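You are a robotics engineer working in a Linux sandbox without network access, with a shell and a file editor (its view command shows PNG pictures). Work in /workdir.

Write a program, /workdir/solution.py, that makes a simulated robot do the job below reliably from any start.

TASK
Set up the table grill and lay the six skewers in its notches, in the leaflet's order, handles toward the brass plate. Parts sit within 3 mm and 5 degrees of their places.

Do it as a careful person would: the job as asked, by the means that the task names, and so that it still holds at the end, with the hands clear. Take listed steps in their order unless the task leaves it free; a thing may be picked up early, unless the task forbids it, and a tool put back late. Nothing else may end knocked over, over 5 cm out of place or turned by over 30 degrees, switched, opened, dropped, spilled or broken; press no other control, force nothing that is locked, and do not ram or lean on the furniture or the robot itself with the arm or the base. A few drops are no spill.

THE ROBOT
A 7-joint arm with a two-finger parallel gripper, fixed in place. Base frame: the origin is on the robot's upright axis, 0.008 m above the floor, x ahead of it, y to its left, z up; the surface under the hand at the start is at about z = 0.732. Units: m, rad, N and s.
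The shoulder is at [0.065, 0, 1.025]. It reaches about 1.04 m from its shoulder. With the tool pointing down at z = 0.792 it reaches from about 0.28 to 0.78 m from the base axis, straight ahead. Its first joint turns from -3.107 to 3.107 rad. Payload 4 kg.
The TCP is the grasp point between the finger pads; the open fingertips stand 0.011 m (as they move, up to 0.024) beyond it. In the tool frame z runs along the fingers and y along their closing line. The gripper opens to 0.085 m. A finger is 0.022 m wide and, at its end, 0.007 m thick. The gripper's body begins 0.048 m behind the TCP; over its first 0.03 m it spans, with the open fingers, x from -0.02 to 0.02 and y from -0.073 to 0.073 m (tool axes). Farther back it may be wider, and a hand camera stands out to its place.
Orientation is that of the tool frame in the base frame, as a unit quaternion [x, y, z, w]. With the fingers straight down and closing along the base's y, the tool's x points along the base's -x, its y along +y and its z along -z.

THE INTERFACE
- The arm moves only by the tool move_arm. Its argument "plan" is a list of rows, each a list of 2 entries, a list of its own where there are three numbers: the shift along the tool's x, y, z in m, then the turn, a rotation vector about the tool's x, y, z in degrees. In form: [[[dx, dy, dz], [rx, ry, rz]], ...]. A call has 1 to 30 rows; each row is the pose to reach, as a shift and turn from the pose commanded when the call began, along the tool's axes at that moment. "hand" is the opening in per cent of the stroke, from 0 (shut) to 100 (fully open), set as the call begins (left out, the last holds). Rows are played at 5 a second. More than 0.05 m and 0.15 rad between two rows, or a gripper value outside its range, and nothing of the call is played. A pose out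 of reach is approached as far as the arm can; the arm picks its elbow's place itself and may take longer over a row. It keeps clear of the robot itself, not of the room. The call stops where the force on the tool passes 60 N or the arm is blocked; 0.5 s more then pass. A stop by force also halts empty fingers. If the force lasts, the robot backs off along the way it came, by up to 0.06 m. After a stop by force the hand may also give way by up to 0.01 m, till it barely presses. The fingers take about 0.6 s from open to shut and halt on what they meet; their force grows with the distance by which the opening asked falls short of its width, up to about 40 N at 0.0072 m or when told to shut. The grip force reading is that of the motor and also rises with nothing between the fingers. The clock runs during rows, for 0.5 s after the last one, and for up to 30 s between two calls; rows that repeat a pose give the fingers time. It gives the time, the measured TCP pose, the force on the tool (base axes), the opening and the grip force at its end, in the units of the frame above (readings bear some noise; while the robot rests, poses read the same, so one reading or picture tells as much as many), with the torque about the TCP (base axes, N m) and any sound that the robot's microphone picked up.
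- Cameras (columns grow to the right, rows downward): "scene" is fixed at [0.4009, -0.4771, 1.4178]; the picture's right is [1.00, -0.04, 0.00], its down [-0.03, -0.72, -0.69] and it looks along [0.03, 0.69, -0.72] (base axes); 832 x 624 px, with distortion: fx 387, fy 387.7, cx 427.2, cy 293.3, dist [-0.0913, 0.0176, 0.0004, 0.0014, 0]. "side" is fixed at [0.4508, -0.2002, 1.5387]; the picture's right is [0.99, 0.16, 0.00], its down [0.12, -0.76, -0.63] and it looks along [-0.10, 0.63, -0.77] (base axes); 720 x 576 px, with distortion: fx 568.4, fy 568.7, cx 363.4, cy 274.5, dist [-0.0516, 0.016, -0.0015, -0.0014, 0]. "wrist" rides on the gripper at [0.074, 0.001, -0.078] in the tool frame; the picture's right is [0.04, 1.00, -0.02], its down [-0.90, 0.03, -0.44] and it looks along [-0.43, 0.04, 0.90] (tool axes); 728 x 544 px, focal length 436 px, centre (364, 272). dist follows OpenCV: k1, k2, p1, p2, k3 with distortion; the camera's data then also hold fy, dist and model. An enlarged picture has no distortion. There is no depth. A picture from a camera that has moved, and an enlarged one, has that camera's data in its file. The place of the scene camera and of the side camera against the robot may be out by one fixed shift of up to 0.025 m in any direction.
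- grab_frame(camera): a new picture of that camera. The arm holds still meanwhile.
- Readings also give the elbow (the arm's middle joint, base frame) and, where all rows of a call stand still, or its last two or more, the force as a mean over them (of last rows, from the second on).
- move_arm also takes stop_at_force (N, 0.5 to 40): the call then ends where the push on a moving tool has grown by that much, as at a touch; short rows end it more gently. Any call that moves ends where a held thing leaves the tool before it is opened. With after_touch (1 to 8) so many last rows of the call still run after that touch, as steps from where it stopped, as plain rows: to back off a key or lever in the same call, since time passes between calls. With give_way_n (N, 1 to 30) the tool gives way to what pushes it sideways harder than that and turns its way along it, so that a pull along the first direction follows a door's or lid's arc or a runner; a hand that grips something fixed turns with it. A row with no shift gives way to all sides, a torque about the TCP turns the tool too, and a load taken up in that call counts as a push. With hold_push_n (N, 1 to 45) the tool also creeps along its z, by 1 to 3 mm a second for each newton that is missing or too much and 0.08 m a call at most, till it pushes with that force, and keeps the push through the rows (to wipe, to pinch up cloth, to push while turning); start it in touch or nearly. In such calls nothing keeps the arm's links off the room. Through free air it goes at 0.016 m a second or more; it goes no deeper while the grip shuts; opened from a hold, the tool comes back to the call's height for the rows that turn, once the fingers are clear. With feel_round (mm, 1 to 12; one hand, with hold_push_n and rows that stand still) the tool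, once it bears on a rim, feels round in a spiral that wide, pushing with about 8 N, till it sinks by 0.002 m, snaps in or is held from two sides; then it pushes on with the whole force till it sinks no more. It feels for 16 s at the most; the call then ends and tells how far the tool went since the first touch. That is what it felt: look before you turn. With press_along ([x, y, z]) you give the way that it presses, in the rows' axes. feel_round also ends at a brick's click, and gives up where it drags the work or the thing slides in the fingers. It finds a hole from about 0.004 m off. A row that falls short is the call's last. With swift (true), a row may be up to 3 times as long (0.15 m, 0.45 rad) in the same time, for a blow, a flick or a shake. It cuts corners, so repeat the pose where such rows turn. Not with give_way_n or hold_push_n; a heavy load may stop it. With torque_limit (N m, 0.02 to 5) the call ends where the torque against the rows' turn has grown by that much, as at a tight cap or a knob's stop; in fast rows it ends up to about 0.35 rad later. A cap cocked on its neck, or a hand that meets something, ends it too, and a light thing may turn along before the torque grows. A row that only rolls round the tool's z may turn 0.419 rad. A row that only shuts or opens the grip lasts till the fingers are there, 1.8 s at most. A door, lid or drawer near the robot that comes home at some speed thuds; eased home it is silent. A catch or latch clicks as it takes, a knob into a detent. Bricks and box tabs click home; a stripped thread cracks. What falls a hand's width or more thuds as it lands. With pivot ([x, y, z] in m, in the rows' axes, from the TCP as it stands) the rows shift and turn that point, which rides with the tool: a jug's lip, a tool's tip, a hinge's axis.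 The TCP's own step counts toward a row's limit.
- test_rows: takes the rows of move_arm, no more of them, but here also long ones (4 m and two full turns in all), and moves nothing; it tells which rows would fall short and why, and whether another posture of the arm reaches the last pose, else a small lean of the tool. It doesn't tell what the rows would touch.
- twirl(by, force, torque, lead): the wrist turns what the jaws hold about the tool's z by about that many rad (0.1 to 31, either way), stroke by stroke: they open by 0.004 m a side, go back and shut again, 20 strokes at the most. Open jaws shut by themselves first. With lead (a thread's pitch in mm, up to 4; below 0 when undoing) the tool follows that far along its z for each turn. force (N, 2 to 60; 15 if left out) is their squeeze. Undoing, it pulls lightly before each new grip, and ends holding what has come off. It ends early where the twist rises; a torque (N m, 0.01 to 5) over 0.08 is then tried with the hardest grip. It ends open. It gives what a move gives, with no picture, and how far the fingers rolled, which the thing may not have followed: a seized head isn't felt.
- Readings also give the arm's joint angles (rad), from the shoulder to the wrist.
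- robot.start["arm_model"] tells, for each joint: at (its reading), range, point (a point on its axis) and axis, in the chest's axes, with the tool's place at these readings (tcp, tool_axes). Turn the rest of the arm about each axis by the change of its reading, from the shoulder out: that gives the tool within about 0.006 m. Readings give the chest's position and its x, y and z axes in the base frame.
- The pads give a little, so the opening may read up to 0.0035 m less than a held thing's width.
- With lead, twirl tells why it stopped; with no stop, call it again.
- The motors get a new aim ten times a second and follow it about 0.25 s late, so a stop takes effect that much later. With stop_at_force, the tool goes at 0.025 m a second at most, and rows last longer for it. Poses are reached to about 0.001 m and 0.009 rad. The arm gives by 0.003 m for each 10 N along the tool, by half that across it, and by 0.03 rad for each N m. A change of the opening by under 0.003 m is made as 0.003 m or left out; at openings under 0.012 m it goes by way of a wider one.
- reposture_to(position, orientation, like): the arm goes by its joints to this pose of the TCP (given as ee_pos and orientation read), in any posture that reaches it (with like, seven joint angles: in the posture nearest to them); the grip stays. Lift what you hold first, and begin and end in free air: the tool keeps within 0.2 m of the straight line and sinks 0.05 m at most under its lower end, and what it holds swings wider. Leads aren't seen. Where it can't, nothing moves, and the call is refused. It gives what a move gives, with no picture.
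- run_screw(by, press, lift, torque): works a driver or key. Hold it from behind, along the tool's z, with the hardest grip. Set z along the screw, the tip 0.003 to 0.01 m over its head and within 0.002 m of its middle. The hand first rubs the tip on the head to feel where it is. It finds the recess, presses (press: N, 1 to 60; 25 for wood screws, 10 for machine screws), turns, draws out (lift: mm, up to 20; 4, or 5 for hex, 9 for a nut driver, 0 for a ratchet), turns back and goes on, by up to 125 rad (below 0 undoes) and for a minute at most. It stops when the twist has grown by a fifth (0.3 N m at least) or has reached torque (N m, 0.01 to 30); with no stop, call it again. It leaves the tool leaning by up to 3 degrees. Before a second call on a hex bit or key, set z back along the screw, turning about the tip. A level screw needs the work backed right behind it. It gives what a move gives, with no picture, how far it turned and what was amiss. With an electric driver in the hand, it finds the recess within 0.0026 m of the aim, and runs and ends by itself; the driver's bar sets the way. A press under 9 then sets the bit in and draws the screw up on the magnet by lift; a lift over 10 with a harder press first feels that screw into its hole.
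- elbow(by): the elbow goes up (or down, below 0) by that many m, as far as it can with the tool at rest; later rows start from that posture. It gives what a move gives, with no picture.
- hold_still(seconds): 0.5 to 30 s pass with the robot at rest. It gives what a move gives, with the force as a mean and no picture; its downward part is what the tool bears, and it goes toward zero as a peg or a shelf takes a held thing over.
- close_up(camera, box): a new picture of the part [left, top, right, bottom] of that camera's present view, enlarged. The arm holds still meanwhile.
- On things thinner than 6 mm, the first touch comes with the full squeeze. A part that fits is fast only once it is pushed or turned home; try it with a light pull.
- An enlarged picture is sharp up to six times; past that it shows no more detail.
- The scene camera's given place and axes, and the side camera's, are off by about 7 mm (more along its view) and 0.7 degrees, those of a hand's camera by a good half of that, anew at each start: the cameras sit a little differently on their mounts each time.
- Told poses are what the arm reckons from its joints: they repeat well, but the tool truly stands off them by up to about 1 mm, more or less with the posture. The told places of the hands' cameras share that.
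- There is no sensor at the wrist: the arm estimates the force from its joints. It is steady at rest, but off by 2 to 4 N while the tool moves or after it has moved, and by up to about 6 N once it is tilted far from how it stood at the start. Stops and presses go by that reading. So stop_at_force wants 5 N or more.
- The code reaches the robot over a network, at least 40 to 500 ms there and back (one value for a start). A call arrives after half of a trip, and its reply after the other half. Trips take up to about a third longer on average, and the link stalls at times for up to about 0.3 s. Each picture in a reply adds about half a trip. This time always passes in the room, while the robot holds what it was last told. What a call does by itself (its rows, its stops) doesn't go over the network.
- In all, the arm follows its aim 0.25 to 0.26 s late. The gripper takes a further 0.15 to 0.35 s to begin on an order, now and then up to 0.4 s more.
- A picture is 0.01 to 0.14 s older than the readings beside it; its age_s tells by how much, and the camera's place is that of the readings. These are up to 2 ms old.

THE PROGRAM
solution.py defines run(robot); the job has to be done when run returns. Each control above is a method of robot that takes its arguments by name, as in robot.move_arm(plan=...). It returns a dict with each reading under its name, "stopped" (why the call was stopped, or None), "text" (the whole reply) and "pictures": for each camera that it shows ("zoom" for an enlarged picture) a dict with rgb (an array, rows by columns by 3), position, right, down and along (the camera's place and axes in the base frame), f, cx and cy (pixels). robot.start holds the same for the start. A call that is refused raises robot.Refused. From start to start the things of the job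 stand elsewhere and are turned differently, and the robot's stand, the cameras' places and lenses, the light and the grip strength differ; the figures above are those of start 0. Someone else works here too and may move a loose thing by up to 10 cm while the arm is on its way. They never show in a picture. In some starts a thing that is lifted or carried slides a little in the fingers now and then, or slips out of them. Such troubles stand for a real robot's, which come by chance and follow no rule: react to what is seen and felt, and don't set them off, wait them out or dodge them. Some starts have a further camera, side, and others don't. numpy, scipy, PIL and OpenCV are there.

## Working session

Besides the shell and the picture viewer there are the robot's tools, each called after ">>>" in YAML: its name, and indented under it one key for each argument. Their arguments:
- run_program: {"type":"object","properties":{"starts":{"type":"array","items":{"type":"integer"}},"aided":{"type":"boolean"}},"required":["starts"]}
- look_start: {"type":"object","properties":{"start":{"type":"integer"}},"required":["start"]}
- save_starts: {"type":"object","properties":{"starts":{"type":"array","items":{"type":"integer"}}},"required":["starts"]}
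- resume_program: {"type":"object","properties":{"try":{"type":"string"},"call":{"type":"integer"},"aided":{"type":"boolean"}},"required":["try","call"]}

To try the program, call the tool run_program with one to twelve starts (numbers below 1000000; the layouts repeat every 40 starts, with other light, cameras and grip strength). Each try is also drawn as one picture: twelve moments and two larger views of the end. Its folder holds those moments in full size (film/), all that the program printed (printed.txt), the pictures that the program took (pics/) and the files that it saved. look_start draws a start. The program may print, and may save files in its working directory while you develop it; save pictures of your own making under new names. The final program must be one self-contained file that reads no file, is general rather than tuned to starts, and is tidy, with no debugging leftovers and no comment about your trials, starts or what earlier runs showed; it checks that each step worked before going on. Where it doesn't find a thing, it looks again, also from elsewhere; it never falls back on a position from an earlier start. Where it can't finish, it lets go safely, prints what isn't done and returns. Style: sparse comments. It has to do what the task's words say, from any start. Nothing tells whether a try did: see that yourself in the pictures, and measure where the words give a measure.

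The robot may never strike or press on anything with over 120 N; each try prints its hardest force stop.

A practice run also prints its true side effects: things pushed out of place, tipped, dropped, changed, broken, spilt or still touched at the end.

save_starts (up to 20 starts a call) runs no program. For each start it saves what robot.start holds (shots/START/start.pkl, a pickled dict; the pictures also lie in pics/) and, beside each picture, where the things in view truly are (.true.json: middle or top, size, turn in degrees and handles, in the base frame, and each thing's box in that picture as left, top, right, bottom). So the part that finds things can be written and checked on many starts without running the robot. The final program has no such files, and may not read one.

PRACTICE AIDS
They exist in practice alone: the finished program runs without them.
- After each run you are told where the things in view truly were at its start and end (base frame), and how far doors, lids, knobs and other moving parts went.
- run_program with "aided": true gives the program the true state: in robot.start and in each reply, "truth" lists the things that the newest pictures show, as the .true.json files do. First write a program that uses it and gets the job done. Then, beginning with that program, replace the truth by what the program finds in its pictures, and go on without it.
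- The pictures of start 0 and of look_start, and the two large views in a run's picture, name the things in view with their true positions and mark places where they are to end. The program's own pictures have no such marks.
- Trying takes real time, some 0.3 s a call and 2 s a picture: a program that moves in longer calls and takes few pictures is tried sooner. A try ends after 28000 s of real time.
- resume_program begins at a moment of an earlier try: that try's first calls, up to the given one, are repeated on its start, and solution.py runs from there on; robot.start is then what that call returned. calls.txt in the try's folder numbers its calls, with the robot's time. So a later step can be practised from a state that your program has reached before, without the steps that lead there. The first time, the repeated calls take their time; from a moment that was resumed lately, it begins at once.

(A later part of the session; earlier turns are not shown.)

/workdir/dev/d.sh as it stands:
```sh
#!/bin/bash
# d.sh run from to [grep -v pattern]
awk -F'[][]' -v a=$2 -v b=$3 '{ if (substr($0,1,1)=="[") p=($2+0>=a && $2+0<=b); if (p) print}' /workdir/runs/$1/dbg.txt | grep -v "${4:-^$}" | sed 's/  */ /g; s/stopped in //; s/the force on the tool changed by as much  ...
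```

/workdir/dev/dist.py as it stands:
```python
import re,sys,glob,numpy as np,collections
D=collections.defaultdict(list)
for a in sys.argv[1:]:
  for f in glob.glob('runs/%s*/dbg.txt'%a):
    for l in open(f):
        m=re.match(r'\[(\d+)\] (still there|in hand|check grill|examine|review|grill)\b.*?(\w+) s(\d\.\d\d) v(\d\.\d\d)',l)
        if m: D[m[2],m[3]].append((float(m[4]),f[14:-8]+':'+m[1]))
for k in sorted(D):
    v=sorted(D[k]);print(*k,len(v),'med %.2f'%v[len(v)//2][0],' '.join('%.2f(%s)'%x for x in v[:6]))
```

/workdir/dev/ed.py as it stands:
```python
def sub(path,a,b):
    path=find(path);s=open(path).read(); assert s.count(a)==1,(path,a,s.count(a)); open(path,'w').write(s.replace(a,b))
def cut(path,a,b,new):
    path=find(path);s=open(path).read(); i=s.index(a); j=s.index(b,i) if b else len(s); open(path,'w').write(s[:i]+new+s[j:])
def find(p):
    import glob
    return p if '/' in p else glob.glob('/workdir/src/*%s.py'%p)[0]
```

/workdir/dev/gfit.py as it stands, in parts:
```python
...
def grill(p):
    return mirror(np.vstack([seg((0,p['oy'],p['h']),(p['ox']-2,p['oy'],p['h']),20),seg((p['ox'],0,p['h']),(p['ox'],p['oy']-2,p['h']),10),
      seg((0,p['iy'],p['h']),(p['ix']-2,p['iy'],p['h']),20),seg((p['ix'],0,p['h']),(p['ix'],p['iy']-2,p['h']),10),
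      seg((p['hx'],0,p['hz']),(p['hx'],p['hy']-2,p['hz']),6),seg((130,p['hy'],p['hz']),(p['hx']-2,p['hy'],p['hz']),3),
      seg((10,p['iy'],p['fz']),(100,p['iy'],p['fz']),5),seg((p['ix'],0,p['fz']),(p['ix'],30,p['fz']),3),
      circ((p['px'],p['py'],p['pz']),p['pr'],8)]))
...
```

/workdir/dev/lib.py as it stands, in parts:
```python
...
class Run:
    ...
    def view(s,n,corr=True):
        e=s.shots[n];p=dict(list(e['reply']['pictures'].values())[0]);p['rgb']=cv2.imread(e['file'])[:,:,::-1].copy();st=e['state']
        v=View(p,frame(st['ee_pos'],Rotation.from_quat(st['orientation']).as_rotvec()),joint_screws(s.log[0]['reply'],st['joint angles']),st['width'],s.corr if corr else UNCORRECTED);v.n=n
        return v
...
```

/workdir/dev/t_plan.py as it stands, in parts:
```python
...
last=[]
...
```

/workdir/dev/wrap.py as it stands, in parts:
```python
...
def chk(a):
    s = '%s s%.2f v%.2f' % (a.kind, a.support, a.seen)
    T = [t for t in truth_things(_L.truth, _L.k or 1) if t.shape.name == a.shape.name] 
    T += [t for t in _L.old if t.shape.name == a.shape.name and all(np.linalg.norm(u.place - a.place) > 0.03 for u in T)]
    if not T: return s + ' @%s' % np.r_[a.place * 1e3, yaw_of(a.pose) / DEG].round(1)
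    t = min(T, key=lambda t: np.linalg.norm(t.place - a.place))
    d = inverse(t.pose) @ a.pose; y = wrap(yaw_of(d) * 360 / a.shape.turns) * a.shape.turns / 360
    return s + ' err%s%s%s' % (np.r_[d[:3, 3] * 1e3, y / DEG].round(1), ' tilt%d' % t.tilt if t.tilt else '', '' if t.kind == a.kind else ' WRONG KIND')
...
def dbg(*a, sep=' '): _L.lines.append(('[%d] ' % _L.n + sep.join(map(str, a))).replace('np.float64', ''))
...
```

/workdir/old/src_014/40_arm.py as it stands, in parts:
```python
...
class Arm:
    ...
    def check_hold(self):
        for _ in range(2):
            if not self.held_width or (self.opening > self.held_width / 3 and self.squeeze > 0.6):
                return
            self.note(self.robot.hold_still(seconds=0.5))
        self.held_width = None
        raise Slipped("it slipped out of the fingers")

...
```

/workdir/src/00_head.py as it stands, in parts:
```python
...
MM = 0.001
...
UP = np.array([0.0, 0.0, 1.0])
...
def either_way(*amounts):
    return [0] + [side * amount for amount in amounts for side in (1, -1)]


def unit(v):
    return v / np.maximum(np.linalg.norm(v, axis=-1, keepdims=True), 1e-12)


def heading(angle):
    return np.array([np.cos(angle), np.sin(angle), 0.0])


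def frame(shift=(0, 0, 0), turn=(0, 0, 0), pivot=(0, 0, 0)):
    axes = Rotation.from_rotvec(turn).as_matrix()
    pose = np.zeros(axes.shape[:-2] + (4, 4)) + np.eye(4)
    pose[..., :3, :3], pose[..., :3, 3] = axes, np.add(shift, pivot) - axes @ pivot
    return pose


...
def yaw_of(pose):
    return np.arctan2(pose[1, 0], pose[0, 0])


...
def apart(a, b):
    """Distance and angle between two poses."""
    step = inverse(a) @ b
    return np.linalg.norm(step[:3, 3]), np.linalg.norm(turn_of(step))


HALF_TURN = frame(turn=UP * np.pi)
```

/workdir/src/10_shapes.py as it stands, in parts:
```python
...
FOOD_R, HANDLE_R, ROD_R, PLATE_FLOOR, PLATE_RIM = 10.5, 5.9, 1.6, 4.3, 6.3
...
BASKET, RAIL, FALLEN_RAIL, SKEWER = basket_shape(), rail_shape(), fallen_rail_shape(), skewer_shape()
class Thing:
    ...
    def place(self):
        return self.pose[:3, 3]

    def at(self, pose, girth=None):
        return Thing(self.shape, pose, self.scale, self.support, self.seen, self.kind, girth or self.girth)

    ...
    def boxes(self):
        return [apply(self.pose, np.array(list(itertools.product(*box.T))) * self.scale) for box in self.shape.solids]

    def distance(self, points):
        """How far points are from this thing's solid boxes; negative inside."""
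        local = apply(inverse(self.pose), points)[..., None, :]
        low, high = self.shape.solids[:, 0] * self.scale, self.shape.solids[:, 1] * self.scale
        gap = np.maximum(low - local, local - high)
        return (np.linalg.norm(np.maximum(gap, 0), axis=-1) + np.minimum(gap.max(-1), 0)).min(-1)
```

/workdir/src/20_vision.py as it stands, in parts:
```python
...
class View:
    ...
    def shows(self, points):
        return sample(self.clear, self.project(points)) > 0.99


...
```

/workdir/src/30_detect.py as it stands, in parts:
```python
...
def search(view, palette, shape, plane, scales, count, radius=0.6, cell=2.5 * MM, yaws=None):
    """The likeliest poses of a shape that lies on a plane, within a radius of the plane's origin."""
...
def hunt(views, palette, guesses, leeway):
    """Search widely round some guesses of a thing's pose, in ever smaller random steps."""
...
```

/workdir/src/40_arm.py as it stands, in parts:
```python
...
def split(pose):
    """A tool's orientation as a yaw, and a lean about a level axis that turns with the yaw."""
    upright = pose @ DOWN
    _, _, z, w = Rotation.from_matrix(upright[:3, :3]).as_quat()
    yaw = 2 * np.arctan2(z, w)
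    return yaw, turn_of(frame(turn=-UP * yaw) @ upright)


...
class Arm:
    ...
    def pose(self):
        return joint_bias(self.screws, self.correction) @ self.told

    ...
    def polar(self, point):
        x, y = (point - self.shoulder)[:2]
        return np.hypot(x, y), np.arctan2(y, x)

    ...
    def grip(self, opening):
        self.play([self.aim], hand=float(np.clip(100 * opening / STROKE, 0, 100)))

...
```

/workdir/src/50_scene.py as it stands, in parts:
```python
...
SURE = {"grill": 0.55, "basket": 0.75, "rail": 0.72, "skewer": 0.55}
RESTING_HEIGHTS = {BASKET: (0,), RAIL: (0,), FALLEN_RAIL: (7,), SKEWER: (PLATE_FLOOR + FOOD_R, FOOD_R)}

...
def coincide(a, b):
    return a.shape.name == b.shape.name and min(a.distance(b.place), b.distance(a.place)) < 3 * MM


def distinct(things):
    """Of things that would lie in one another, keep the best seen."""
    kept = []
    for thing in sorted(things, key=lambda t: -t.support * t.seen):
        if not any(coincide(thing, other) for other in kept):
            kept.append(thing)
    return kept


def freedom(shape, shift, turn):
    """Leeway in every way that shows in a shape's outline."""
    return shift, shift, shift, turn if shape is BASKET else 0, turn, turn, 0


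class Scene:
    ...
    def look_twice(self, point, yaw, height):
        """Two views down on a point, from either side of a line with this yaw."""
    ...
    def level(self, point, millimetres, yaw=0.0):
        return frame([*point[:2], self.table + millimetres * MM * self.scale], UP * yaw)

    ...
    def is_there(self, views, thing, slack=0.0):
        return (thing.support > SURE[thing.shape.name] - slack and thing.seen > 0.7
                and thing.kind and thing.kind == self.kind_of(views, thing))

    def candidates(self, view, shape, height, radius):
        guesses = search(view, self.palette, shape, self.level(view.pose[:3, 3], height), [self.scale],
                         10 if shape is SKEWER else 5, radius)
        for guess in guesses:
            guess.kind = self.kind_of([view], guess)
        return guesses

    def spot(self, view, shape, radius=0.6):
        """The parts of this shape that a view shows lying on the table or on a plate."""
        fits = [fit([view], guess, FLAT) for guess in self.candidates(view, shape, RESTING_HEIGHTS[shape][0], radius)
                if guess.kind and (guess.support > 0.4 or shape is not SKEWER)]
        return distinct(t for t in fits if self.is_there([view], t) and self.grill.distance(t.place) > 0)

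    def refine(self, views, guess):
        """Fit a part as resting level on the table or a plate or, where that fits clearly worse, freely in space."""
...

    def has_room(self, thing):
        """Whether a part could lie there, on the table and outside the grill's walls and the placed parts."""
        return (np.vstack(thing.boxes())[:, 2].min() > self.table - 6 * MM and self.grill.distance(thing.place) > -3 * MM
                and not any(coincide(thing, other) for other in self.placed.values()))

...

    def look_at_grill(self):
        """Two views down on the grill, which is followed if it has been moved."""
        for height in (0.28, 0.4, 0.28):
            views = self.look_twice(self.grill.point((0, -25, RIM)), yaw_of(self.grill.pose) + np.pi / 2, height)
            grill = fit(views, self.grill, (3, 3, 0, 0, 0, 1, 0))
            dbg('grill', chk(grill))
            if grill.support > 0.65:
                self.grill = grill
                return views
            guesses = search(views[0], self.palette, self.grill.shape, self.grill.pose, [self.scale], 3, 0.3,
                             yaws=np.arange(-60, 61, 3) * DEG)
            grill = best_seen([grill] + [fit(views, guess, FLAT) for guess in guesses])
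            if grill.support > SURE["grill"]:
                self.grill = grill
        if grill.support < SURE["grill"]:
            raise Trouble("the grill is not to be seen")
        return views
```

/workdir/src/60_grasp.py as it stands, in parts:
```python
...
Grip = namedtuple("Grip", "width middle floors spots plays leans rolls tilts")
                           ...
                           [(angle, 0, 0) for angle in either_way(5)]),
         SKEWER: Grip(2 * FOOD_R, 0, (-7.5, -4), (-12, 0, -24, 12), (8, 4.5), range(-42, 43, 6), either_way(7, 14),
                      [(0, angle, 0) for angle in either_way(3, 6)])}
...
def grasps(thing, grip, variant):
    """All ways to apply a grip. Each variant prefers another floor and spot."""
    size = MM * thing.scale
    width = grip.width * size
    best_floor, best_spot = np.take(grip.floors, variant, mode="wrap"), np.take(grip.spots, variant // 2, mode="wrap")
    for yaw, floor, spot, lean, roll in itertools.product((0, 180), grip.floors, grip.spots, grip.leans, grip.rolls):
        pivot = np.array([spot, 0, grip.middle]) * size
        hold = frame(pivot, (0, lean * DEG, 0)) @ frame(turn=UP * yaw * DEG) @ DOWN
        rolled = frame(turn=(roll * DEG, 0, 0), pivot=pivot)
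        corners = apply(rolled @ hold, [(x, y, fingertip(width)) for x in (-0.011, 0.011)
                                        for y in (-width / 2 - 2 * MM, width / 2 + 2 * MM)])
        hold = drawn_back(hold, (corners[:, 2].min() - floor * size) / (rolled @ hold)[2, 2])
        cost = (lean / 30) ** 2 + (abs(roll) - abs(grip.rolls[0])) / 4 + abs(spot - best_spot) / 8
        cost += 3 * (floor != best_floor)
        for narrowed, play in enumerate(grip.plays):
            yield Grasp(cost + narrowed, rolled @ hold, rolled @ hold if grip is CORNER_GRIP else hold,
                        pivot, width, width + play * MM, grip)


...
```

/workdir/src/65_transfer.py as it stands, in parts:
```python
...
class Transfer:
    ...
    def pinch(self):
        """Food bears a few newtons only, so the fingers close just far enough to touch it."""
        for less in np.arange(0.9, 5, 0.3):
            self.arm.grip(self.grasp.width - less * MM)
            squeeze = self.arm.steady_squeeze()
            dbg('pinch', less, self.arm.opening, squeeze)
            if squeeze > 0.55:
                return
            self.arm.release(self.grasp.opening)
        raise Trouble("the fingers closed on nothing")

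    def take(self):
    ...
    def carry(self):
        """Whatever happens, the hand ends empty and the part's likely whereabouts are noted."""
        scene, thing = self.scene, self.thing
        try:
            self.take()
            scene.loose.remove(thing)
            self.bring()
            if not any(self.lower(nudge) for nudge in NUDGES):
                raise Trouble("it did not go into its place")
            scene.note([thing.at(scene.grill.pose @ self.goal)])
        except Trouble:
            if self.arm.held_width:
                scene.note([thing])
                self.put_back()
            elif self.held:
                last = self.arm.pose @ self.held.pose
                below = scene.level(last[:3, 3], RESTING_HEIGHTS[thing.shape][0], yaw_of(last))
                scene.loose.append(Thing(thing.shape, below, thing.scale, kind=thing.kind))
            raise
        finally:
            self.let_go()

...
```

```bash
cd /workdir && dev/d.sh 024_start77 298 610 'review\|grill grill' | cut -c1-150
```

```text
[303] examine mince s0.78 v1.00 err[ 0.2 0.6 -0.3 0.1]
[303] == skewer 4 (mince) mince s0.78 v1.00 err[ 0.2 0.6 -0.3 0.1]
[303] grasp cost 6.0 yaw 0 [0. 0.] [12. 0. 17.] 26
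[307] still there mince s0.76 v1.00 err[ 1.3 0.8 -0.3 0.1]
[310] still there mince s0.68 v0.48 err[ 0.6 1. -0.3 0.3]
[315] pinch 0.9 0.0213 0.9
[315] width 0.0213 1.1 [-0.2 0. 0.4]
[326] TROUBLE it slipped out of the fingers
[339] examine mince s0.82 v1.00 err[ 1.6 0.4 -0.3 -0.3]
[339] == skewer 4 (mince) mince s0.82 v1.00 err[ 1.6 0.4 -0.3 -0.3]
[339] grasp cost 4.8 yaw 0 [0. 0.] [ 0. 0. 17.] 26
[343] still there mince s0.74 v1.00 err[ 2.3 0.5 -0.3 -0.3]
[346] still there mince s0.63 v0.53 err[ 1.7 0.6 -0.3 -0.1]
[351] pinch 0.9 0.0208 1.0666666666666667
[351] width 0.0208 0.9 [-0.1 0.3 0.1]
[364] TROUBLE it slipped out of the fingers
[377] examine mince s0.40 v1.00 err[ 13.5 -39.1 -74.7 -0.3] tilt9 WRONG KIND
[377] seek
 mince s0.64 v1.00 err[21.6 -9.6 19. 66.6] tilt9
[377] == skewer 4 (mince) mince s0.64 v1.00 err[21.6 -9.6 19. 66.6] tilt9
[377] grasp cost 5.3 yaw 0 [18. 0.] [-18. 0. 19.] 26
[381] still there mince s0.40 v0.86 err[21.1 -9.5 19.2 66.4] tilt9
[383] TROUBLE it is no longer where it was seen
[396] examine mince s0.52 v1.00 err[ 18.9 -13.4 26.5 66.8] tilt9
[396] seek
 mince s0.66 v1.00 err[-10.4 6.9 -45.9 4.3] tilt9
[396] == skewer 4 (mince) mince s0.66 v1.00 err[-10.4 6.9 -45.9 4.3] tilt9
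[396] grasp cost 46.3 yaw 0 [30. 0.] [-37. 0. 22.] 29
[400] still there mince s0.53 v0.90 err[-10. 6.4 -46.1 3.8] tilt9
[401] STOP row 11: force ['take', 'approach', 'move', 'play']
[403] TROUBLE the fingers met something
[416] examine mince s0.54 v1.00 err[ -9.7 8.2 -46.9 4.9] tilt9
[416] seek
[422] seek
[422] seek
 mince s0.69 v1.00 err[ -1.8 8. -25.7 4.2] tilt9
[422] == skewer 4 (mince) mince s0.69 v1.00 err[ -1.8 8. -25.7 4.2] tilt9
[422] grasp cost 35.8 yaw -1 [24. 6.] [-33. -3. 20.] 29
[426] still there mince s0.57 v0.92 err[ -1.8 6.9 -25.7 3.6] tilt9
[429] still there mince s0.52 v0.64 err[ -2.2 7. -25.8 4.2] tilt8
[434] pinch 0.9 0.0208 1.5999999999999999
[434] width 0.0208 1.7 [-0.4 -1.9 -0.1]
[438] SLID 0.53 0.87
[438] in hand [1. 0.2 0.2] [ 0. -14.3 -0.3] mince s0.87 v0.59 err[-2.6 0.3 3.7 -0.1] tilt11 0.8
[442] in hand [ 0. -0.2 0.2] [-0. -0.2 0. ] mince s0.84 v0.59 err[-2.5 0.7 -2.2 0.3] tilt3 1.3
[444] down [[-0.6, 0.4, -0.6], [-0.8, 0.4, -0.6]] slant 10
[444] gap -0.6
[453] NOT IN PLACE skewer 1 (mince)
[453] NOT IN PLACE skewer 4 (mince)
[459] examine mince s0.36 v1.00 err[11.2 41.9 -1.9 -0.2] tilt9 WRONG KIND
[459] seek
 mince s0.72 v1.00 err[-10.3 -7.3 -45.4 -4.5] tilt9
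 mince s0.78 v1.00 err[ 1.6 -0. 1.9 0.1] tilt9
 mince s0.78 v1.00 err[ 0.5 -0.3 -2. 0.2] tilt9
[459] == skewer 1 (mince) mince s0.78 v1.00 err[ 1.6 -0. 1.9 0.1] tilt9
[459] grasp cost 3.7 yaw 0 [0. 0.] [-12. 0. 17.] 26
[463] still there mince s0.79 v1.00 err[3.2 0.2 1.8 0.4] tilt9
[466] still there mince s0.72 v0.55 err[3. 0. 1.8 0.4] tilt9
[471] pinch 0.9 0.0192 2.9
[471] width 0.0192 2.7 [-0.2 0.6 -0.1]
[475] in hand [ 0.3 -0.1 -1.2] [ 0. -0.8 0. ] mince s0.71 v0.50 err[1.7 0.5 0.9 0.2] 2.6
[479] in hand [ 0.1 0.1 -0.3] [0. 0.1 0. ] mince s0.73 v0.52 err[ 1.9 0.6 -0.2 0.2] tilt1 2.4
[484] down [[-0.3, -0.0, 0.7], [-0.4, -0.0, 0.9]] slant 1
[484] gap 0.9
[499] examine mince s0.34 v1.00 err[ -1.2 -46.3 -50.5 -3.3] tilt9 WRONG KIND
[499] seek
[505] seek
[505] seek
[511] seek
[511] seek
[517] seek
[517] seek
[523] seek
[523] seek
[529] seek
 mince s0.88 v1.00 err[-17.8 -25. -0.3 -73.4] tilt90
 mince s0.88 v1.00 err[-17.8 -25. -0.3 -73.4] tilt90
 mince s0.84 v1.00 err[-17.9 -25. -0.3 -73.5] tilt90
[529] == skewer 4 (mince) mince s0.88 v1.00 err[-17.8 -25. -0.3 -73.4] tilt90
[529] grasp cost 3.0 yaw 0 [0. 0.] [ 0. 0. 17.] 26
[533] still there mince s0.77 v1.00 err[-17.5 -25.2 -0.3 -73.5] tilt90
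[536] still there mince s0.77 v0.52 err[-17.3 -25.7 -0.3 -73.5] tilt90
[541] pinch 0.9 0.0213 0.9
[541] width 0.0213 1.2 [-0.6 0.9 -0.2]
[552] TROUBLE it slipped out of the fingers
[565] examine mince s0.87 v1.00 err[-20.4 -26.3 -0.3 -78.8] tilt90
[565] == skewer 4 (mince) mince s0.87 v1.00 err[-20.4 -26.3 -0.3 -78.8] tilt90
[565] grasp cost 1.4 yaw 0 [0. 0.] [ 0. 0. 20.] 26
[569] still there mince s0.80 v1.00 err[-20. -26.7 -0.3 -78.8] tilt90
[572] still there mince s0.73 v0.56 err[-20.4 -26.9 -0.3 -78.7] tilt90
[577] pinch 0.9 0.0205 0.8666666666666667
[577] width 0.0205 0.8 [-0.9 0.6 0.2]
[581] SLID 0.63 0.83
[581] in hand [-0.7 -0.1 3.8] [ 0. -9.2 -0.2] mince s0.83 v0.59 err[-27. 26.2 6.4 92.9] tilt90 0.7
[585] SLID 0.7 0.85
[585] in hand [-0.7 -0.2 -1.9] [ 0. -3. -0.1] mince s0.85 v0.71 err[-28.7 -26.8 2.3 -96.7] tilt90 0.5
[590] down [[-0.5, -0.3, -0.3], [-0.5, -0.3, -0.5]] slant 12
[590] gap -0.3
[605] examine chicken s0.72 v1.00 err[ 0.5 -0.3 -0.3 0. ]
[605] == skewer 5 (chicken) chicken s0.72 v1.00 err[ 0.5 -0.3 -0.3 0. ]
[605] grasp cost 3.3 yaw 0 [0. 0.] [-12. 0. 17.] 26
[610] still there chicken s0.77 v1.00 err[-0.1 0.3 -0.3 0.5]
```

```bash
cd /workdir && cat > dev/spots.py <<'E'
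import glob,re,sys,numpy as np,collections
D=collections.defaultdict(list)
for d in sorted(sum((glob.glob('runs/%s_*'%p) for p in sys.argv[1:]),[])):
    cur=None
    for l in open(d+'/dbg.txt'):
        m=re.search(r'== skewer \d \((\w+)',l)
        if m: cur=dict(kind=m.group(1),run=d[5:8]+'/'+d.split('start')[1],pitch=0,drop=0,F=None,n=0)
        if not cur: continue
        if 'grasp cost' in l and 'spot' not in cur:
            a,b=[np.array(x.split(),float) for x in re.findall(r'\[([^\]]*)\]',l)[1:3]];cur['spot']=int(round((b[0]+b[2]*np.tan(np.radians(a[0])))/3)*3);cur['lean']=a[0];cur['z']=b[2]
        if '] pinch' in l: cur['F']=float(l.split()[-1]);cur['d']=float(l.split()[2])
        if 'in hand' in l:
            a,b=[np.array(x.split(),float) for x in re.findall(r'\[([^\]]*)\]',l)[1:3]];cur['pitch']+=b[1];cur['drop']+=a[2]
        if ('] gap' in l or 'slipped' in l) and cur['F']:
            cur['slip']='slipped' in l;D[(cur['kind']=='mince' and 'mince' or 'cube%.1f'%(cur['d']>1.25 and 1.3 or .9),cur['spot'])].append(cur);cur=None
for k,R in sorted(D.items()):
    ok=[r for r in R if not r['slip']]
    print(k,len(R),'pitch',np.percentile([r['pitch'] for r in ok] or [0],[0,25,50,75,100]).round(1),'F',np.percentile([r['F'] for r in R],[0,50,100]).round(1),'slips',[(r['run'],round(r['F'],1)) for r in R if r['slip']])
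    print('      ',[(r['run'],round(r['pitch']),round(r['F'],1),int(r['lean']),int(r['z'])) for r in ok if abs(r['pitch'])>3.5])
E
python3 dev/spots.py 019 020 021 024
```

```text
('cube0.9', -12) 47 pitch [-4.1 -0.8 -0.3  0.   2.8] F [0.7 1.6 4.9] slips []
       [('024/77', -4, 2.5, 6, 18)]
('cube0.9', 0) 1 pitch [0. 0. 0. 0. 0.] F [2.5 2.5 2.5] slips [('024/48', 2.5)]
       []
('cube0.9', 12) 1 pitch [-19.2 -19.2 -19.2 -19.2 -19.2] F [2. 2. 2.] slips []
       [('024/48', -19, 2.0, 6, 18)]
('cube1.3', -24) 2 pitch [-1.8 -1.2 -0.5  0.2  0.8] F [3.1 3.2 3.3] slips []
       []
('cube1.3', -12) 112 pitch [-3.5 -0.7 -0.1  0.2  3.9] F [ 0.1  2.3 39.9] slips [('019/42', 8.4), ('019/42', 13.0), ('019/51', 3.9), ('020/52', 19.1), ('020/59', 27.8), ('021/65', 39.9), ('021/71', 7.2)]
       [('021/67', 4, 2.6, 0, 17)]
('cube1.3', 0) 1 pitch [0. 0. 0. 0. 0.] F [6.9 6.9 6.9] slips []
       []
('mince', -24) 5 pitch [-14.5  -0.6   0.    0.9  15.3] F [0.2 1.  2.8] slips []
       [('019/54', 15, 2.8, 6, 24), ('024/77', -14, 1.6, 24, 20)]
('mince', -21) 1 pitch [0.6 0.6 0.6 0.6 0.6] F [1.5 1.5 1.5] slips []
       []
('mince', -12) 69 pitch [-7.4 -0.3  0.   0.8  1.7] F [0.4 1.  3.5] slips [('019/54', 3.5), ('021/70', 0.6)]
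       [('024/75', -7, 1.0, 0, 17)]
('mince', 0) 6 pitch [-12.2  -3.6  -0.6  -0.2   0.5] F [0.9 1.  1.1] slips [('024/77', 1.1), ('024/77', 0.9)]
       [('024/77', -12, 0.9, 0, 20)]
('mince', 12) 5 pitch [0. 0. 0. 0. 0.] F [0.4 0.9 1.9] slips [('020/61', 1.1), ('021/65', 0.6), ('021/65', 0.4), ('021/65', 1.9), ('024/77', 0.9)]
       []
```

```bash
cd /workdir && cat > /tmp/e4.py <<'E'
exec(open('dev/ed.py').read())
sub('grasp','(-12, 0, -24, 12)','(-14, -20, -8, -26, -2)')
cut('grasp','''    best_floor, best_spot =''','''    for yaw, floor''','''    best_floor = np.take(grip.floors, variant, mode="wrap")
    best_spot = np.take(grip.spots[:3], variant // 2, mode="wrap")
''')
sub('grasp','''        cost += 3 * (floor != best_floor)
''','''        cost += 3 * (floor != best_floor) + 5 * (spot not in grip.spots[:3])
''')
sub('grasp','''         SKEWER: Grip(2 * FOOD_R, 0, (-7.5, -4), (-14, -20, -8, -26, -2), (8, 4.5), range(-42, 43, 6), either_way(7, 14),
                      [(0''','''         SKEWER: Grip(2 * FOOD_R, 0, (-7.5, -4), (-14, -20, -8, -26, -2), (8, 4.5), range(-42, 43, 6),
                      either_way(7, 14), [(0''')
sub('transfer','np.arange(0.9, 5, 0.3)','np.geomspace(0.9, 4.5, 10)')
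sub('transfer','squeeze > 0.55','squeeze > 0.6')
sub('transfer','''                last = self.arm.pose @ self.held.pose
                below = scene.level(last[:3, 3], RESTING_HEIGHTS[thing.shape][0], yaw_of(last))
                scene.loose.append(Thing(thing.shape, below, thing.scale, kind=thing.kind))
''','''                scene.suspect(thing.at(self.arm.pose @ self.held.pose))
                scene.suspect(thing)
''')
cut('scene','def distinct(','def freedom','''def look_alike(views, a, b):
    """Whether two parts would make the same picture in one of these views."""
    aside = min(np.linalg.norm(np.cross(unit(a.place - view.pose[:3, 3]), b.place - a.place)) for view in views)
    return coincide(a, b) or a.kind == b.kind and aside < 15 * MM and abs(a.pose[:3, 0] @ b.pose[:3, 0]) > 0.9


def distinct(things, same=coincide):
    """Of things that are one and the same, keep the best seen."""
    kept = []
    for thing in sorted(things, key=lambda t: -t.support * t.seen):
        if not any(same(thing, other) for other in kept):
            kept.append(thing)
    return kept


''')
cut('scene','''    def has_room(''','''    def look_at_grill''','''    def is_loose(self, views, thing):
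        """Whether both views show a part that is clear of the table and the grill's walls, and not a placed one."""
        return (self.is_there(views, thing, self.slack) and all(view.shows(thing.place[None])[0] for view in views)
                and np.vstack(thing.boxes())[:, 2].min() > self.table - 6 * MM
                and self.grill.distance(thing.place) > -3 * MM
                and not any(look_alike(views, thing, other) for other in self.placed.values()))

    def seek(self, views, kind, hints=()):
        """The loose parts of this kind in two views, however they lie."""
        found, eye = list(hints), views[0].pose[:3, 3]
        for shape in {"basket": [BASKET], "rail": [RAIL, FALLEN_RAIL]}.get(kind, [SKEWER]):
            lowest = RESTING_HEIGHTS[shape][-1]
            for height in (lowest, lowest + 40, lowest + 80):
                for guess in [g for g in self.candidates(views[0], shape, height, 0.35) if g.kind == kind][:3]:
                    found.append(self.refine(views, guess))
                    if found[-1].support < SURE[shape.name] + 0.15:
                        rises = np.outer(np.linspace(-0.03, 0.03, 7), unit(eye - guess.place))
                        wide = hunt(views, self.palette, [guess.at(frame(rise) @ guess.pose @ turn) for rise in rises
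                                                          for turn in (frame(), HALF_TURN)],
                                    np.multiply(freedom(shape, 5, 5), (2, 1, 1, 3, 4, 1, 0)))
                        found.append(self.refine(views, wide))
        found = distinct((t for t in found if self.is_loose(views, t)), functools.partial(look_alike, views))
        dbg('seek', *[chk(t) for t in found], sep='\\n      ')
        return found

    def note(self, found):
        self.loose = found + [t for t in self.loose if not any(coincide(t, other) for other in found)]

    def suspect(self, thing):
        """Note that a part may have fallen from here."""
        below = self.level(thing.place, RESTING_HEIGHTS[thing.shape][0], yaw_of(thing.pose))
        if all(other.support or other.kind != thing.kind or apart(other.pose, below)[0] > 0.1 for other in self.loose):
            self.loose.append(Thing(thing.shape, below, thing.scale, kind=thing.kind))

    def examine(self, guess):
        """Look closely where a loose part should be, and note what is there; gives the part if it lies as thought."""
        self.loose.remove(guess)
        views = self.look_twice(guess.point((-25 if guess.shape is SKEWER else 0, 0, 0)), yaw_of(guess.pose),
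                                0.27 if guess.support else 0.38)
        if guess.shape is not BASKET:
            self.note(self.spot(views[0], SKEWER if guess.shape is SKEWER else RAIL, 0.3))
        thing = self.refine(views, guess)
        dbg('examine', chk(thing))
        plain = self.is_loose(views, thing) and thing.support > SURE[thing.shape.name] + 0.12
        found = [thing] if plain else self.seek(views, guess.kind, [thing])
        self.note(found)
        return next((thing for thing in found if guess.support and np.linalg.norm(thing.place - guess.place) < 0.03
                     and abs(thing.pose[:3, 0] @ guess.pose[:3, 0]) > 0.9), None)

    def find(self, kind, near):
        """Yield the loose parts of this kind, the nearest to a point first; then search the whole table for more."""
        out, offered = heading(self.arm.polar(self.grill.place)[1]), []
        for sweep in (None, *SWEEP):
            if sweep:
                point = self.grill.place + sweep[0] * out + sweep[1] * np.cross(UP, out)
                views = self.look_twice(point, self.arm.polar(point)[1], 0.38)
                self.note(self.seek(views, kind) or self.seek(views[::-1], kind))
            for _ in range(6):
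                guesses = [t for t in self.loose if t.kind == kind and not any(coincide(t, other) for other in offered)]
                guesses.sort(key=lambda t: np.linalg.norm(t.place - near) * bool(t.support))
                if guesses and (thing := self.examine(guesses[0])):
                    offered.append(thing)
                    yield thing
        self.slack = 0.08

''')
sub('scene','''RESTING_HEIGHTS = {''','''SWEEP = ((0, 0), (-0.18, 0), (-0.15, 0.3), (0.05, 0.3), (0.05, -0.3), (-0.15, -0.3), (-0.1, -0.52), (-0.1, 0.52))
RESTING_HEIGHTS = {''')
sub('scene','''        return distinct(t for t in fits if self.is_there([view], t) and self.grill.distance(t.place) > 0)
''','''        return distinct(thing for thing in fits if self.is_loose([view], thing))
''')
sub('scene','"""Whether both views show a part','"""Whether all these views show a part')
E
python3 /tmp/e4.py; grep -n '.\{121,\}' src/*.py | grep -v 'dbg(' | cut -c1-60; cat dev/t_plan.py; python3 dev/dist.py 024
```

```text
src/10_shapes.py:50:                 [((-134, -64, 0), (134,
src/20_vision.py:193:        crest = ndimage.gaussian_filter
src/20_vision.py:196:    merit = (peak & (sample(view.clear,
src/50_scene.py:224:        """Whether all these views show 
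__name__='x';exec(open('dev/lay.py').read())
class R: pass
last=[]
def dbg(*a): last[:]=a
def setup(i):
    r=R();r.start=pickle.load(open('shots/%d/start.pkl'%i,'rb'));job=Job(r);sc=job.scene;arm=job.arm
    T=layout(i);g=[t for t in T if t['name']=='table grill'][0];k=g['size'][0]/0.3;sc.table=g['foot_top_z'][0];sc.scale=k
    th=truth_things(T,k)
    for t in th: t.support=1
    sc.grill=[t for t in th if t.shape is GRILL][0];sc.loose=[t for t in th if t.shape is not GRILL]
    az=arm.polar(sc.grill.place)[1]
    sc.leaflet=Thing(LEAFLET,frame(sc.grill.place+0.2*heading(az)+0.14*UP,UP*(az-np.pi/2))@frame(turn=(60*DEG,0,0))@frame((0.135,-0.082,0)),0.41)
    arm.unfold=lambda:None;sc.survey=lambda:['mince','chicken','pepper']*2
    job.prepare();return job
def tryit(job,t,grip,slot):
    sc=job.scene;due=slot.due(sc.grill).pose;e=slot.entry*MM*sc.scale
    g,goal=choose_grasp(sc,t,grip,[due@frame(turn=UP*a*DEG) for a in range(0,360,t.shape.turns)],e)
    if not g: return 'FAIL'
    tool=choose_tilt(job.arm,g,goal,e,sc.obstacles(t))[1]
    if g.cost>17:
        for P in (t.pose@g.hold,tool):
            o=min(sc.obstacles(t),key=lambda o:o.distance(apply(P,hand_points(g.opening))).min());d=o.distance(apply(P,hand_points(g.opening)))
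            print('    ',slot.name,o.kind,'%.1f'%(d.min()*1e3),hand_points(g.opening)[d.argmin()],'strain %.1f'%strain(job.arm,P))
    allg.append((t.kind,g.cost,np.arcsin(-g.hold[0,2])/DEG,(g.opening-g.width)*1e3,g.pivot[0]*1e3,np.arcsin(g.hold[1,2])/DEG))
    return '%s:%.0f/%.0f/%.0f'%(t.kind[0],g.cost,np.arcsin(-g.hold[0,2])/DEG,np.arccos(min(1,(tool@inverse(g.settled))[2,2]))/DEG)
allg=[]
for i in map(int,sys.argv[1:]) if sys.argv[1:] else range(40):
    job=setup(i);sc=job.scene;out=[];t0=time.time()
    for t in sc.loose:
        if os.environ.get('FLIP') and t.shape is SKEWER and t.pose[:3,0]@t.place>0: t.pose=t.pose@frame(turn=UP*np.pi,pivot=(-0.0255*sc.scale,0,0))
    for slot in job.slots:
        t=min((t for t in sc.loose if t.kind==slot.kind),key=lambda t:np.linalg.norm(t.place-slot.due(sc.grill).pose[:3,3]))
        if slot.name=='rail 2':
            lying = Slot("tabs", FALLEN_RAIL, "rail", (0, 0, FLOOR + TAB_TOP + 7), 90 - 90 * -job.far_side, 5)
            u=Thing(RAIL,lying.due(sc.grill).pose@frame((0, -13 * MM * sc.scale, 0), (-np.pi / 2, 0, 0)),sc.scale)
            out.append('['+tryit(job,u,CORNER_GRIP,Slot("tabs", RAIL, "rail", (0, 0, FLOOR + TAB_TOP), 0, 5))+']')
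        out.append(tryit(job,t,GRIPS[t.shape],slot));sc.loose.remove(t);sc.placed[slot]=t.at(slot.due(sc.grill).pose)
    if any('FAIL' in o or int(o.split(':')[1].split('/')[0])>13 for o in out): print(i,'%.0fs'%(time.time()-t0),' '.join(o for o in out if 'FAIL' in o or int(o.split(':')[1].split('/')[0])>13))
A=np.array([g[1:] for g in allg if g[0] in PINCH]);print(np.percentile(A,[0,10,50,90,100],axis=0).round(1).T)
check grill grill 124 med 0.86 0.76(46:291) 0.77(44:88) 0.77(78:362) 0.78(79:87) 0.79(41:53) 0.79(44:354)
examine basket 24 med 0.91 0.86(60:78) 0.87(44:43) 0.88(46:44) 0.88(60:44) 0.88(76:79) 0.89(57:41)
examine chicken 24 med 0.75 0.71(75:356) 0.71(76:337) 0.72(41:349) 0.72(60:229) 0.72(77:605) 0.73(44:223)
examine mince 33 med 0.72 0.34(77:499) 0.36(77:459) 0.40(77:377) 0.52(77:396) 0.54(77:416) 0.55(48:356)
examine pepper 26 med 0.72 0.09(48:279) 0.30(48:317) 0.66(77:647) 0.68(76:261) 0.69(76:378) 0.70(41:389)
examine rail 26 med 0.92 0.31(65:174) 0.86(44:144) 0.89(41:113) 0.89(78:113) 0.90(46:151) 0.90(77:109)
grill grill 134 med 0.88 0.78(78:221) 0.80(78:258) 0.81(78:180) 0.81(78:300) 0.82(78:378) 0.83(46:389)
in hand basket 48 med 0.87 0.76(78:53) 0.78(77:88) 0.80(46:56) 0.81(48:52) 0.83(46:89) 0.83(46:93)
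in hand chicken 48 med 0.81 0.73(79:358) 0.74(41:251) 0.74(41:365) 0.74(41:369) 0.74(44:354) 0.75(44:241)
in hand mince 52 med 0.82 0.65(75:332) 0.68(75:213) 0.71(46:334) 0.71(77:475) 0.73(41:213) 0.73(48:590)
in hand pepper 48 med 0.76 0.59(75:295) 0.60(48:339) 0.62(76:278) 0.66(77:279) 0.67(75:416) 0.69(75:291)
in hand rail 76 med 0.94 0.80(75:141) 0.84(75:130) 0.84(75:134) 0.89(44:129) 0.89(44:160) 0.89(57:159)
review basket 36 med 0.91 0.69(44:103) 0.83(41:107) 0.83(44:70) 0.86(44:103) 0.86(57:102) 0.87(41:71)
review chicken 95 med 0.70 0.61(41:383) 0.61(41:422) 0.62(41:383) 0.63(41:262) 0.63(41:343) 0.64(41:303)
review mince 128 med 0.70 0.31(77:390) 0.32(77:333) 0.32(77:559) 0.33(77:371) 0.34(48:564) 0.34(77:410)
review pepper 71 med 0.69 0.37(48:273) 0.38(48:311) 0.62(48:680) 0.63(44:332) 0.63(79:411) 0.64(41:422)
review rail 42 med 0.92 0.41(65:168) 0.42(65:241) 0.43(65:204) 0.88(48:177) 0.89(46:183) 0.89(60:183)
still there basket 48 med 0.78 0.57(65:80) 0.60(48:80) 0.62(41:48) 0.62(46:51) 0.62(60:85) 0.63(65:47)
still there chicken 48 med 0.71 0.60(79:348) 0.63(48:614) 0.65(41:235) 0.65(41:238) 0.65(76:345) 0.65(77:231)
still there mince 64 med 0.71 0.40(77:381) 0.48(48:364) 0.48(48:471) 0.51(48:361) 0.52(77:429) 0.53(48:468)
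still there pepper 51 med 0.69 0.04(48:263) 0.44(48:322) 0.54(48:325) 0.60(77:270) 0.61(75:402) 0.62(44:383)
still there rail 54 med 0.91 0.77(44:148) 0.81(65:214) 0.81(77:113) 0.82(77:148) 0.82(79:153) 0.83(41:117)
```

```bash
cd /workdir && wc -l src/* && cat dev/build.sh && cat dev/t_plan.py
```

```text
   80 src/00_head.py
  146 src/10_shapes.py
  231 src/20_vision.py
  141 src/30_detect.py
  209 src/40_arm.py
  304 src/50_scene.py
  102 src/60_grasp.py
  164 src/65_transfer.py
  141 src/70_job.py
 1518 total
#!/bin/bash
cd /workdir
if [ "$1" = final ]; then cat src/*.py | grep -v '^\s*dbg(' > solution.py; else cat src/*.py dev/wrap.py > solution.py; fi
python -m pyflakes solution.py 2>/dev/null; python -c "import ast;ast.parse(open('solution.py').read())"
__name__='x';exec(open('dev/lay.py').read())
class R: pass
last=[]
def dbg(*a): last[:]=a
def setup(i):
    r=R();r.start=pickle.load(open('shots/%d/start.pkl'%i,'rb'));job=Job(r);sc=job.scene;arm=job.arm
    T=layout(i);g=[t for t in T if t['name']=='table grill'][0];k=g['size'][0]/0.3;sc.table=g['foot_top_z'][0];sc.scale=k
    th=truth_things(T,k)
    for t in th: t.support=1
    sc.grill=[t for t in th if t.shape is GRILL][0];sc.loose=[t for t in th if t.shape is not GRILL]
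    az=arm.polar(sc.grill.place)[1]
    sc.leaflet=Thing(LEAFLET,frame(sc.grill.place+0.2*heading(az)+0.14*UP,UP*(az-np.pi/2))@frame(turn=(60*DEG,0,0))@frame((0.135,-0.082,0)),0.41)
    arm.unfold=lambda:None;sc.survey=lambda:['mince','chicken','pepper']*2
    job.prepare();return job
def tryit(job,t,grip,slot):
    sc=job.scene;due=slot.due(sc.grill).pose;e=slot.entry*MM*sc.scale
    g,goal=choose_grasp(sc,t,grip,[due@frame(turn=UP*a*DEG) for a in range(0,360,t.shape.turns)],e)
    if not g: return 'FAIL'
    tool=choose_tilt(job.arm,g,goal,e,sc.obstacles(t))[1]
    if g.cost>17:
        for P in (t.pose@g.hold,tool):
            o=min(sc.obstacles(t),key=lambda o:o.distance(apply(P,hand_points(g.opening))).min());d=o.distance(apply(P,hand_points(g.opening)))
            print('    ',slot.name,o.kind,'%.1f'%(d.min()*1e3),hand_points(g.opening)[d.argmin()],'strain %.1f'%strain(job.arm,P))
    allg.append((t.kind,g.cost,np.arcsin(-g.hold[0,2])/DEG,(g.opening-g.width)*1e3,g.pivot[0]*1e3,np.arcsin(g.hold[1,2])/DEG))
    return '%s:%.0f/%.0f/%.0f'%(t.kind[0],g.cost,np.arcsin(-g.hold[0,2])/DEG,np.arccos(min(1,(tool@inverse(g.settled))[2,2]))/DEG)
allg=[]
for i in map(int,sys.argv[1:]) if sys.argv[1:] else range(40):
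    job=setup(i);sc=job.scene;out=[];t0=time.time()
    for t in sc.loose:
        if os.environ.get('FLIP') and t.shape is SKEWER and t.pose[:3,0]@t.place>0: t.pose=t.pose@frame(turn=UP*np.pi,pivot=(-0.0255*sc.scale,0,0))
    for slot in job.slots:
        t=min((t for t in sc.loose if t.kind==slot.kind),key=lambda t:np.linalg.norm(t.place-slot.due(sc.grill).pose[:3,3]))
        if slot.name=='rail 2':
            lying = Slot("tabs", FALLEN_RAIL, "rail", (0, 0, FLOOR + TAB_TOP + 7), 90 - 90 * -job.far_side, 5)
            u=Thing(RAIL,lying.due(sc.grill).pose@frame((0, -13 * MM * sc.scale, 0), (-np.pi / 2, 0, 0)),sc.scale)
            out.append('['+tryit(job,u,CORNER_GRIP,Slot("tabs", RAIL, "rail", (0, 0, FLOOR + TAB_TOP), 0, 5))+']')
        out.append(tryit(job,t,GRIPS[t.shape],slot));sc.loose.remove(t);sc.placed[slot]=t.at(slot.due(sc.grill).pose)
    if any('FAIL' in o or int(o.split(':')[1].split('/')[0])>13 for o in out): print(i,'%.0fs'%(time.time()-t0),' '.join(o for o in out if 'FAIL' in o or int(o.split(':')[1].split('/')[0])>13))
A=np.array([g[1:] for g in allg if g[0] in PINCH]);print(np.percentile(A,[0,10,50,90,100],axis=0).round(1).T)
```

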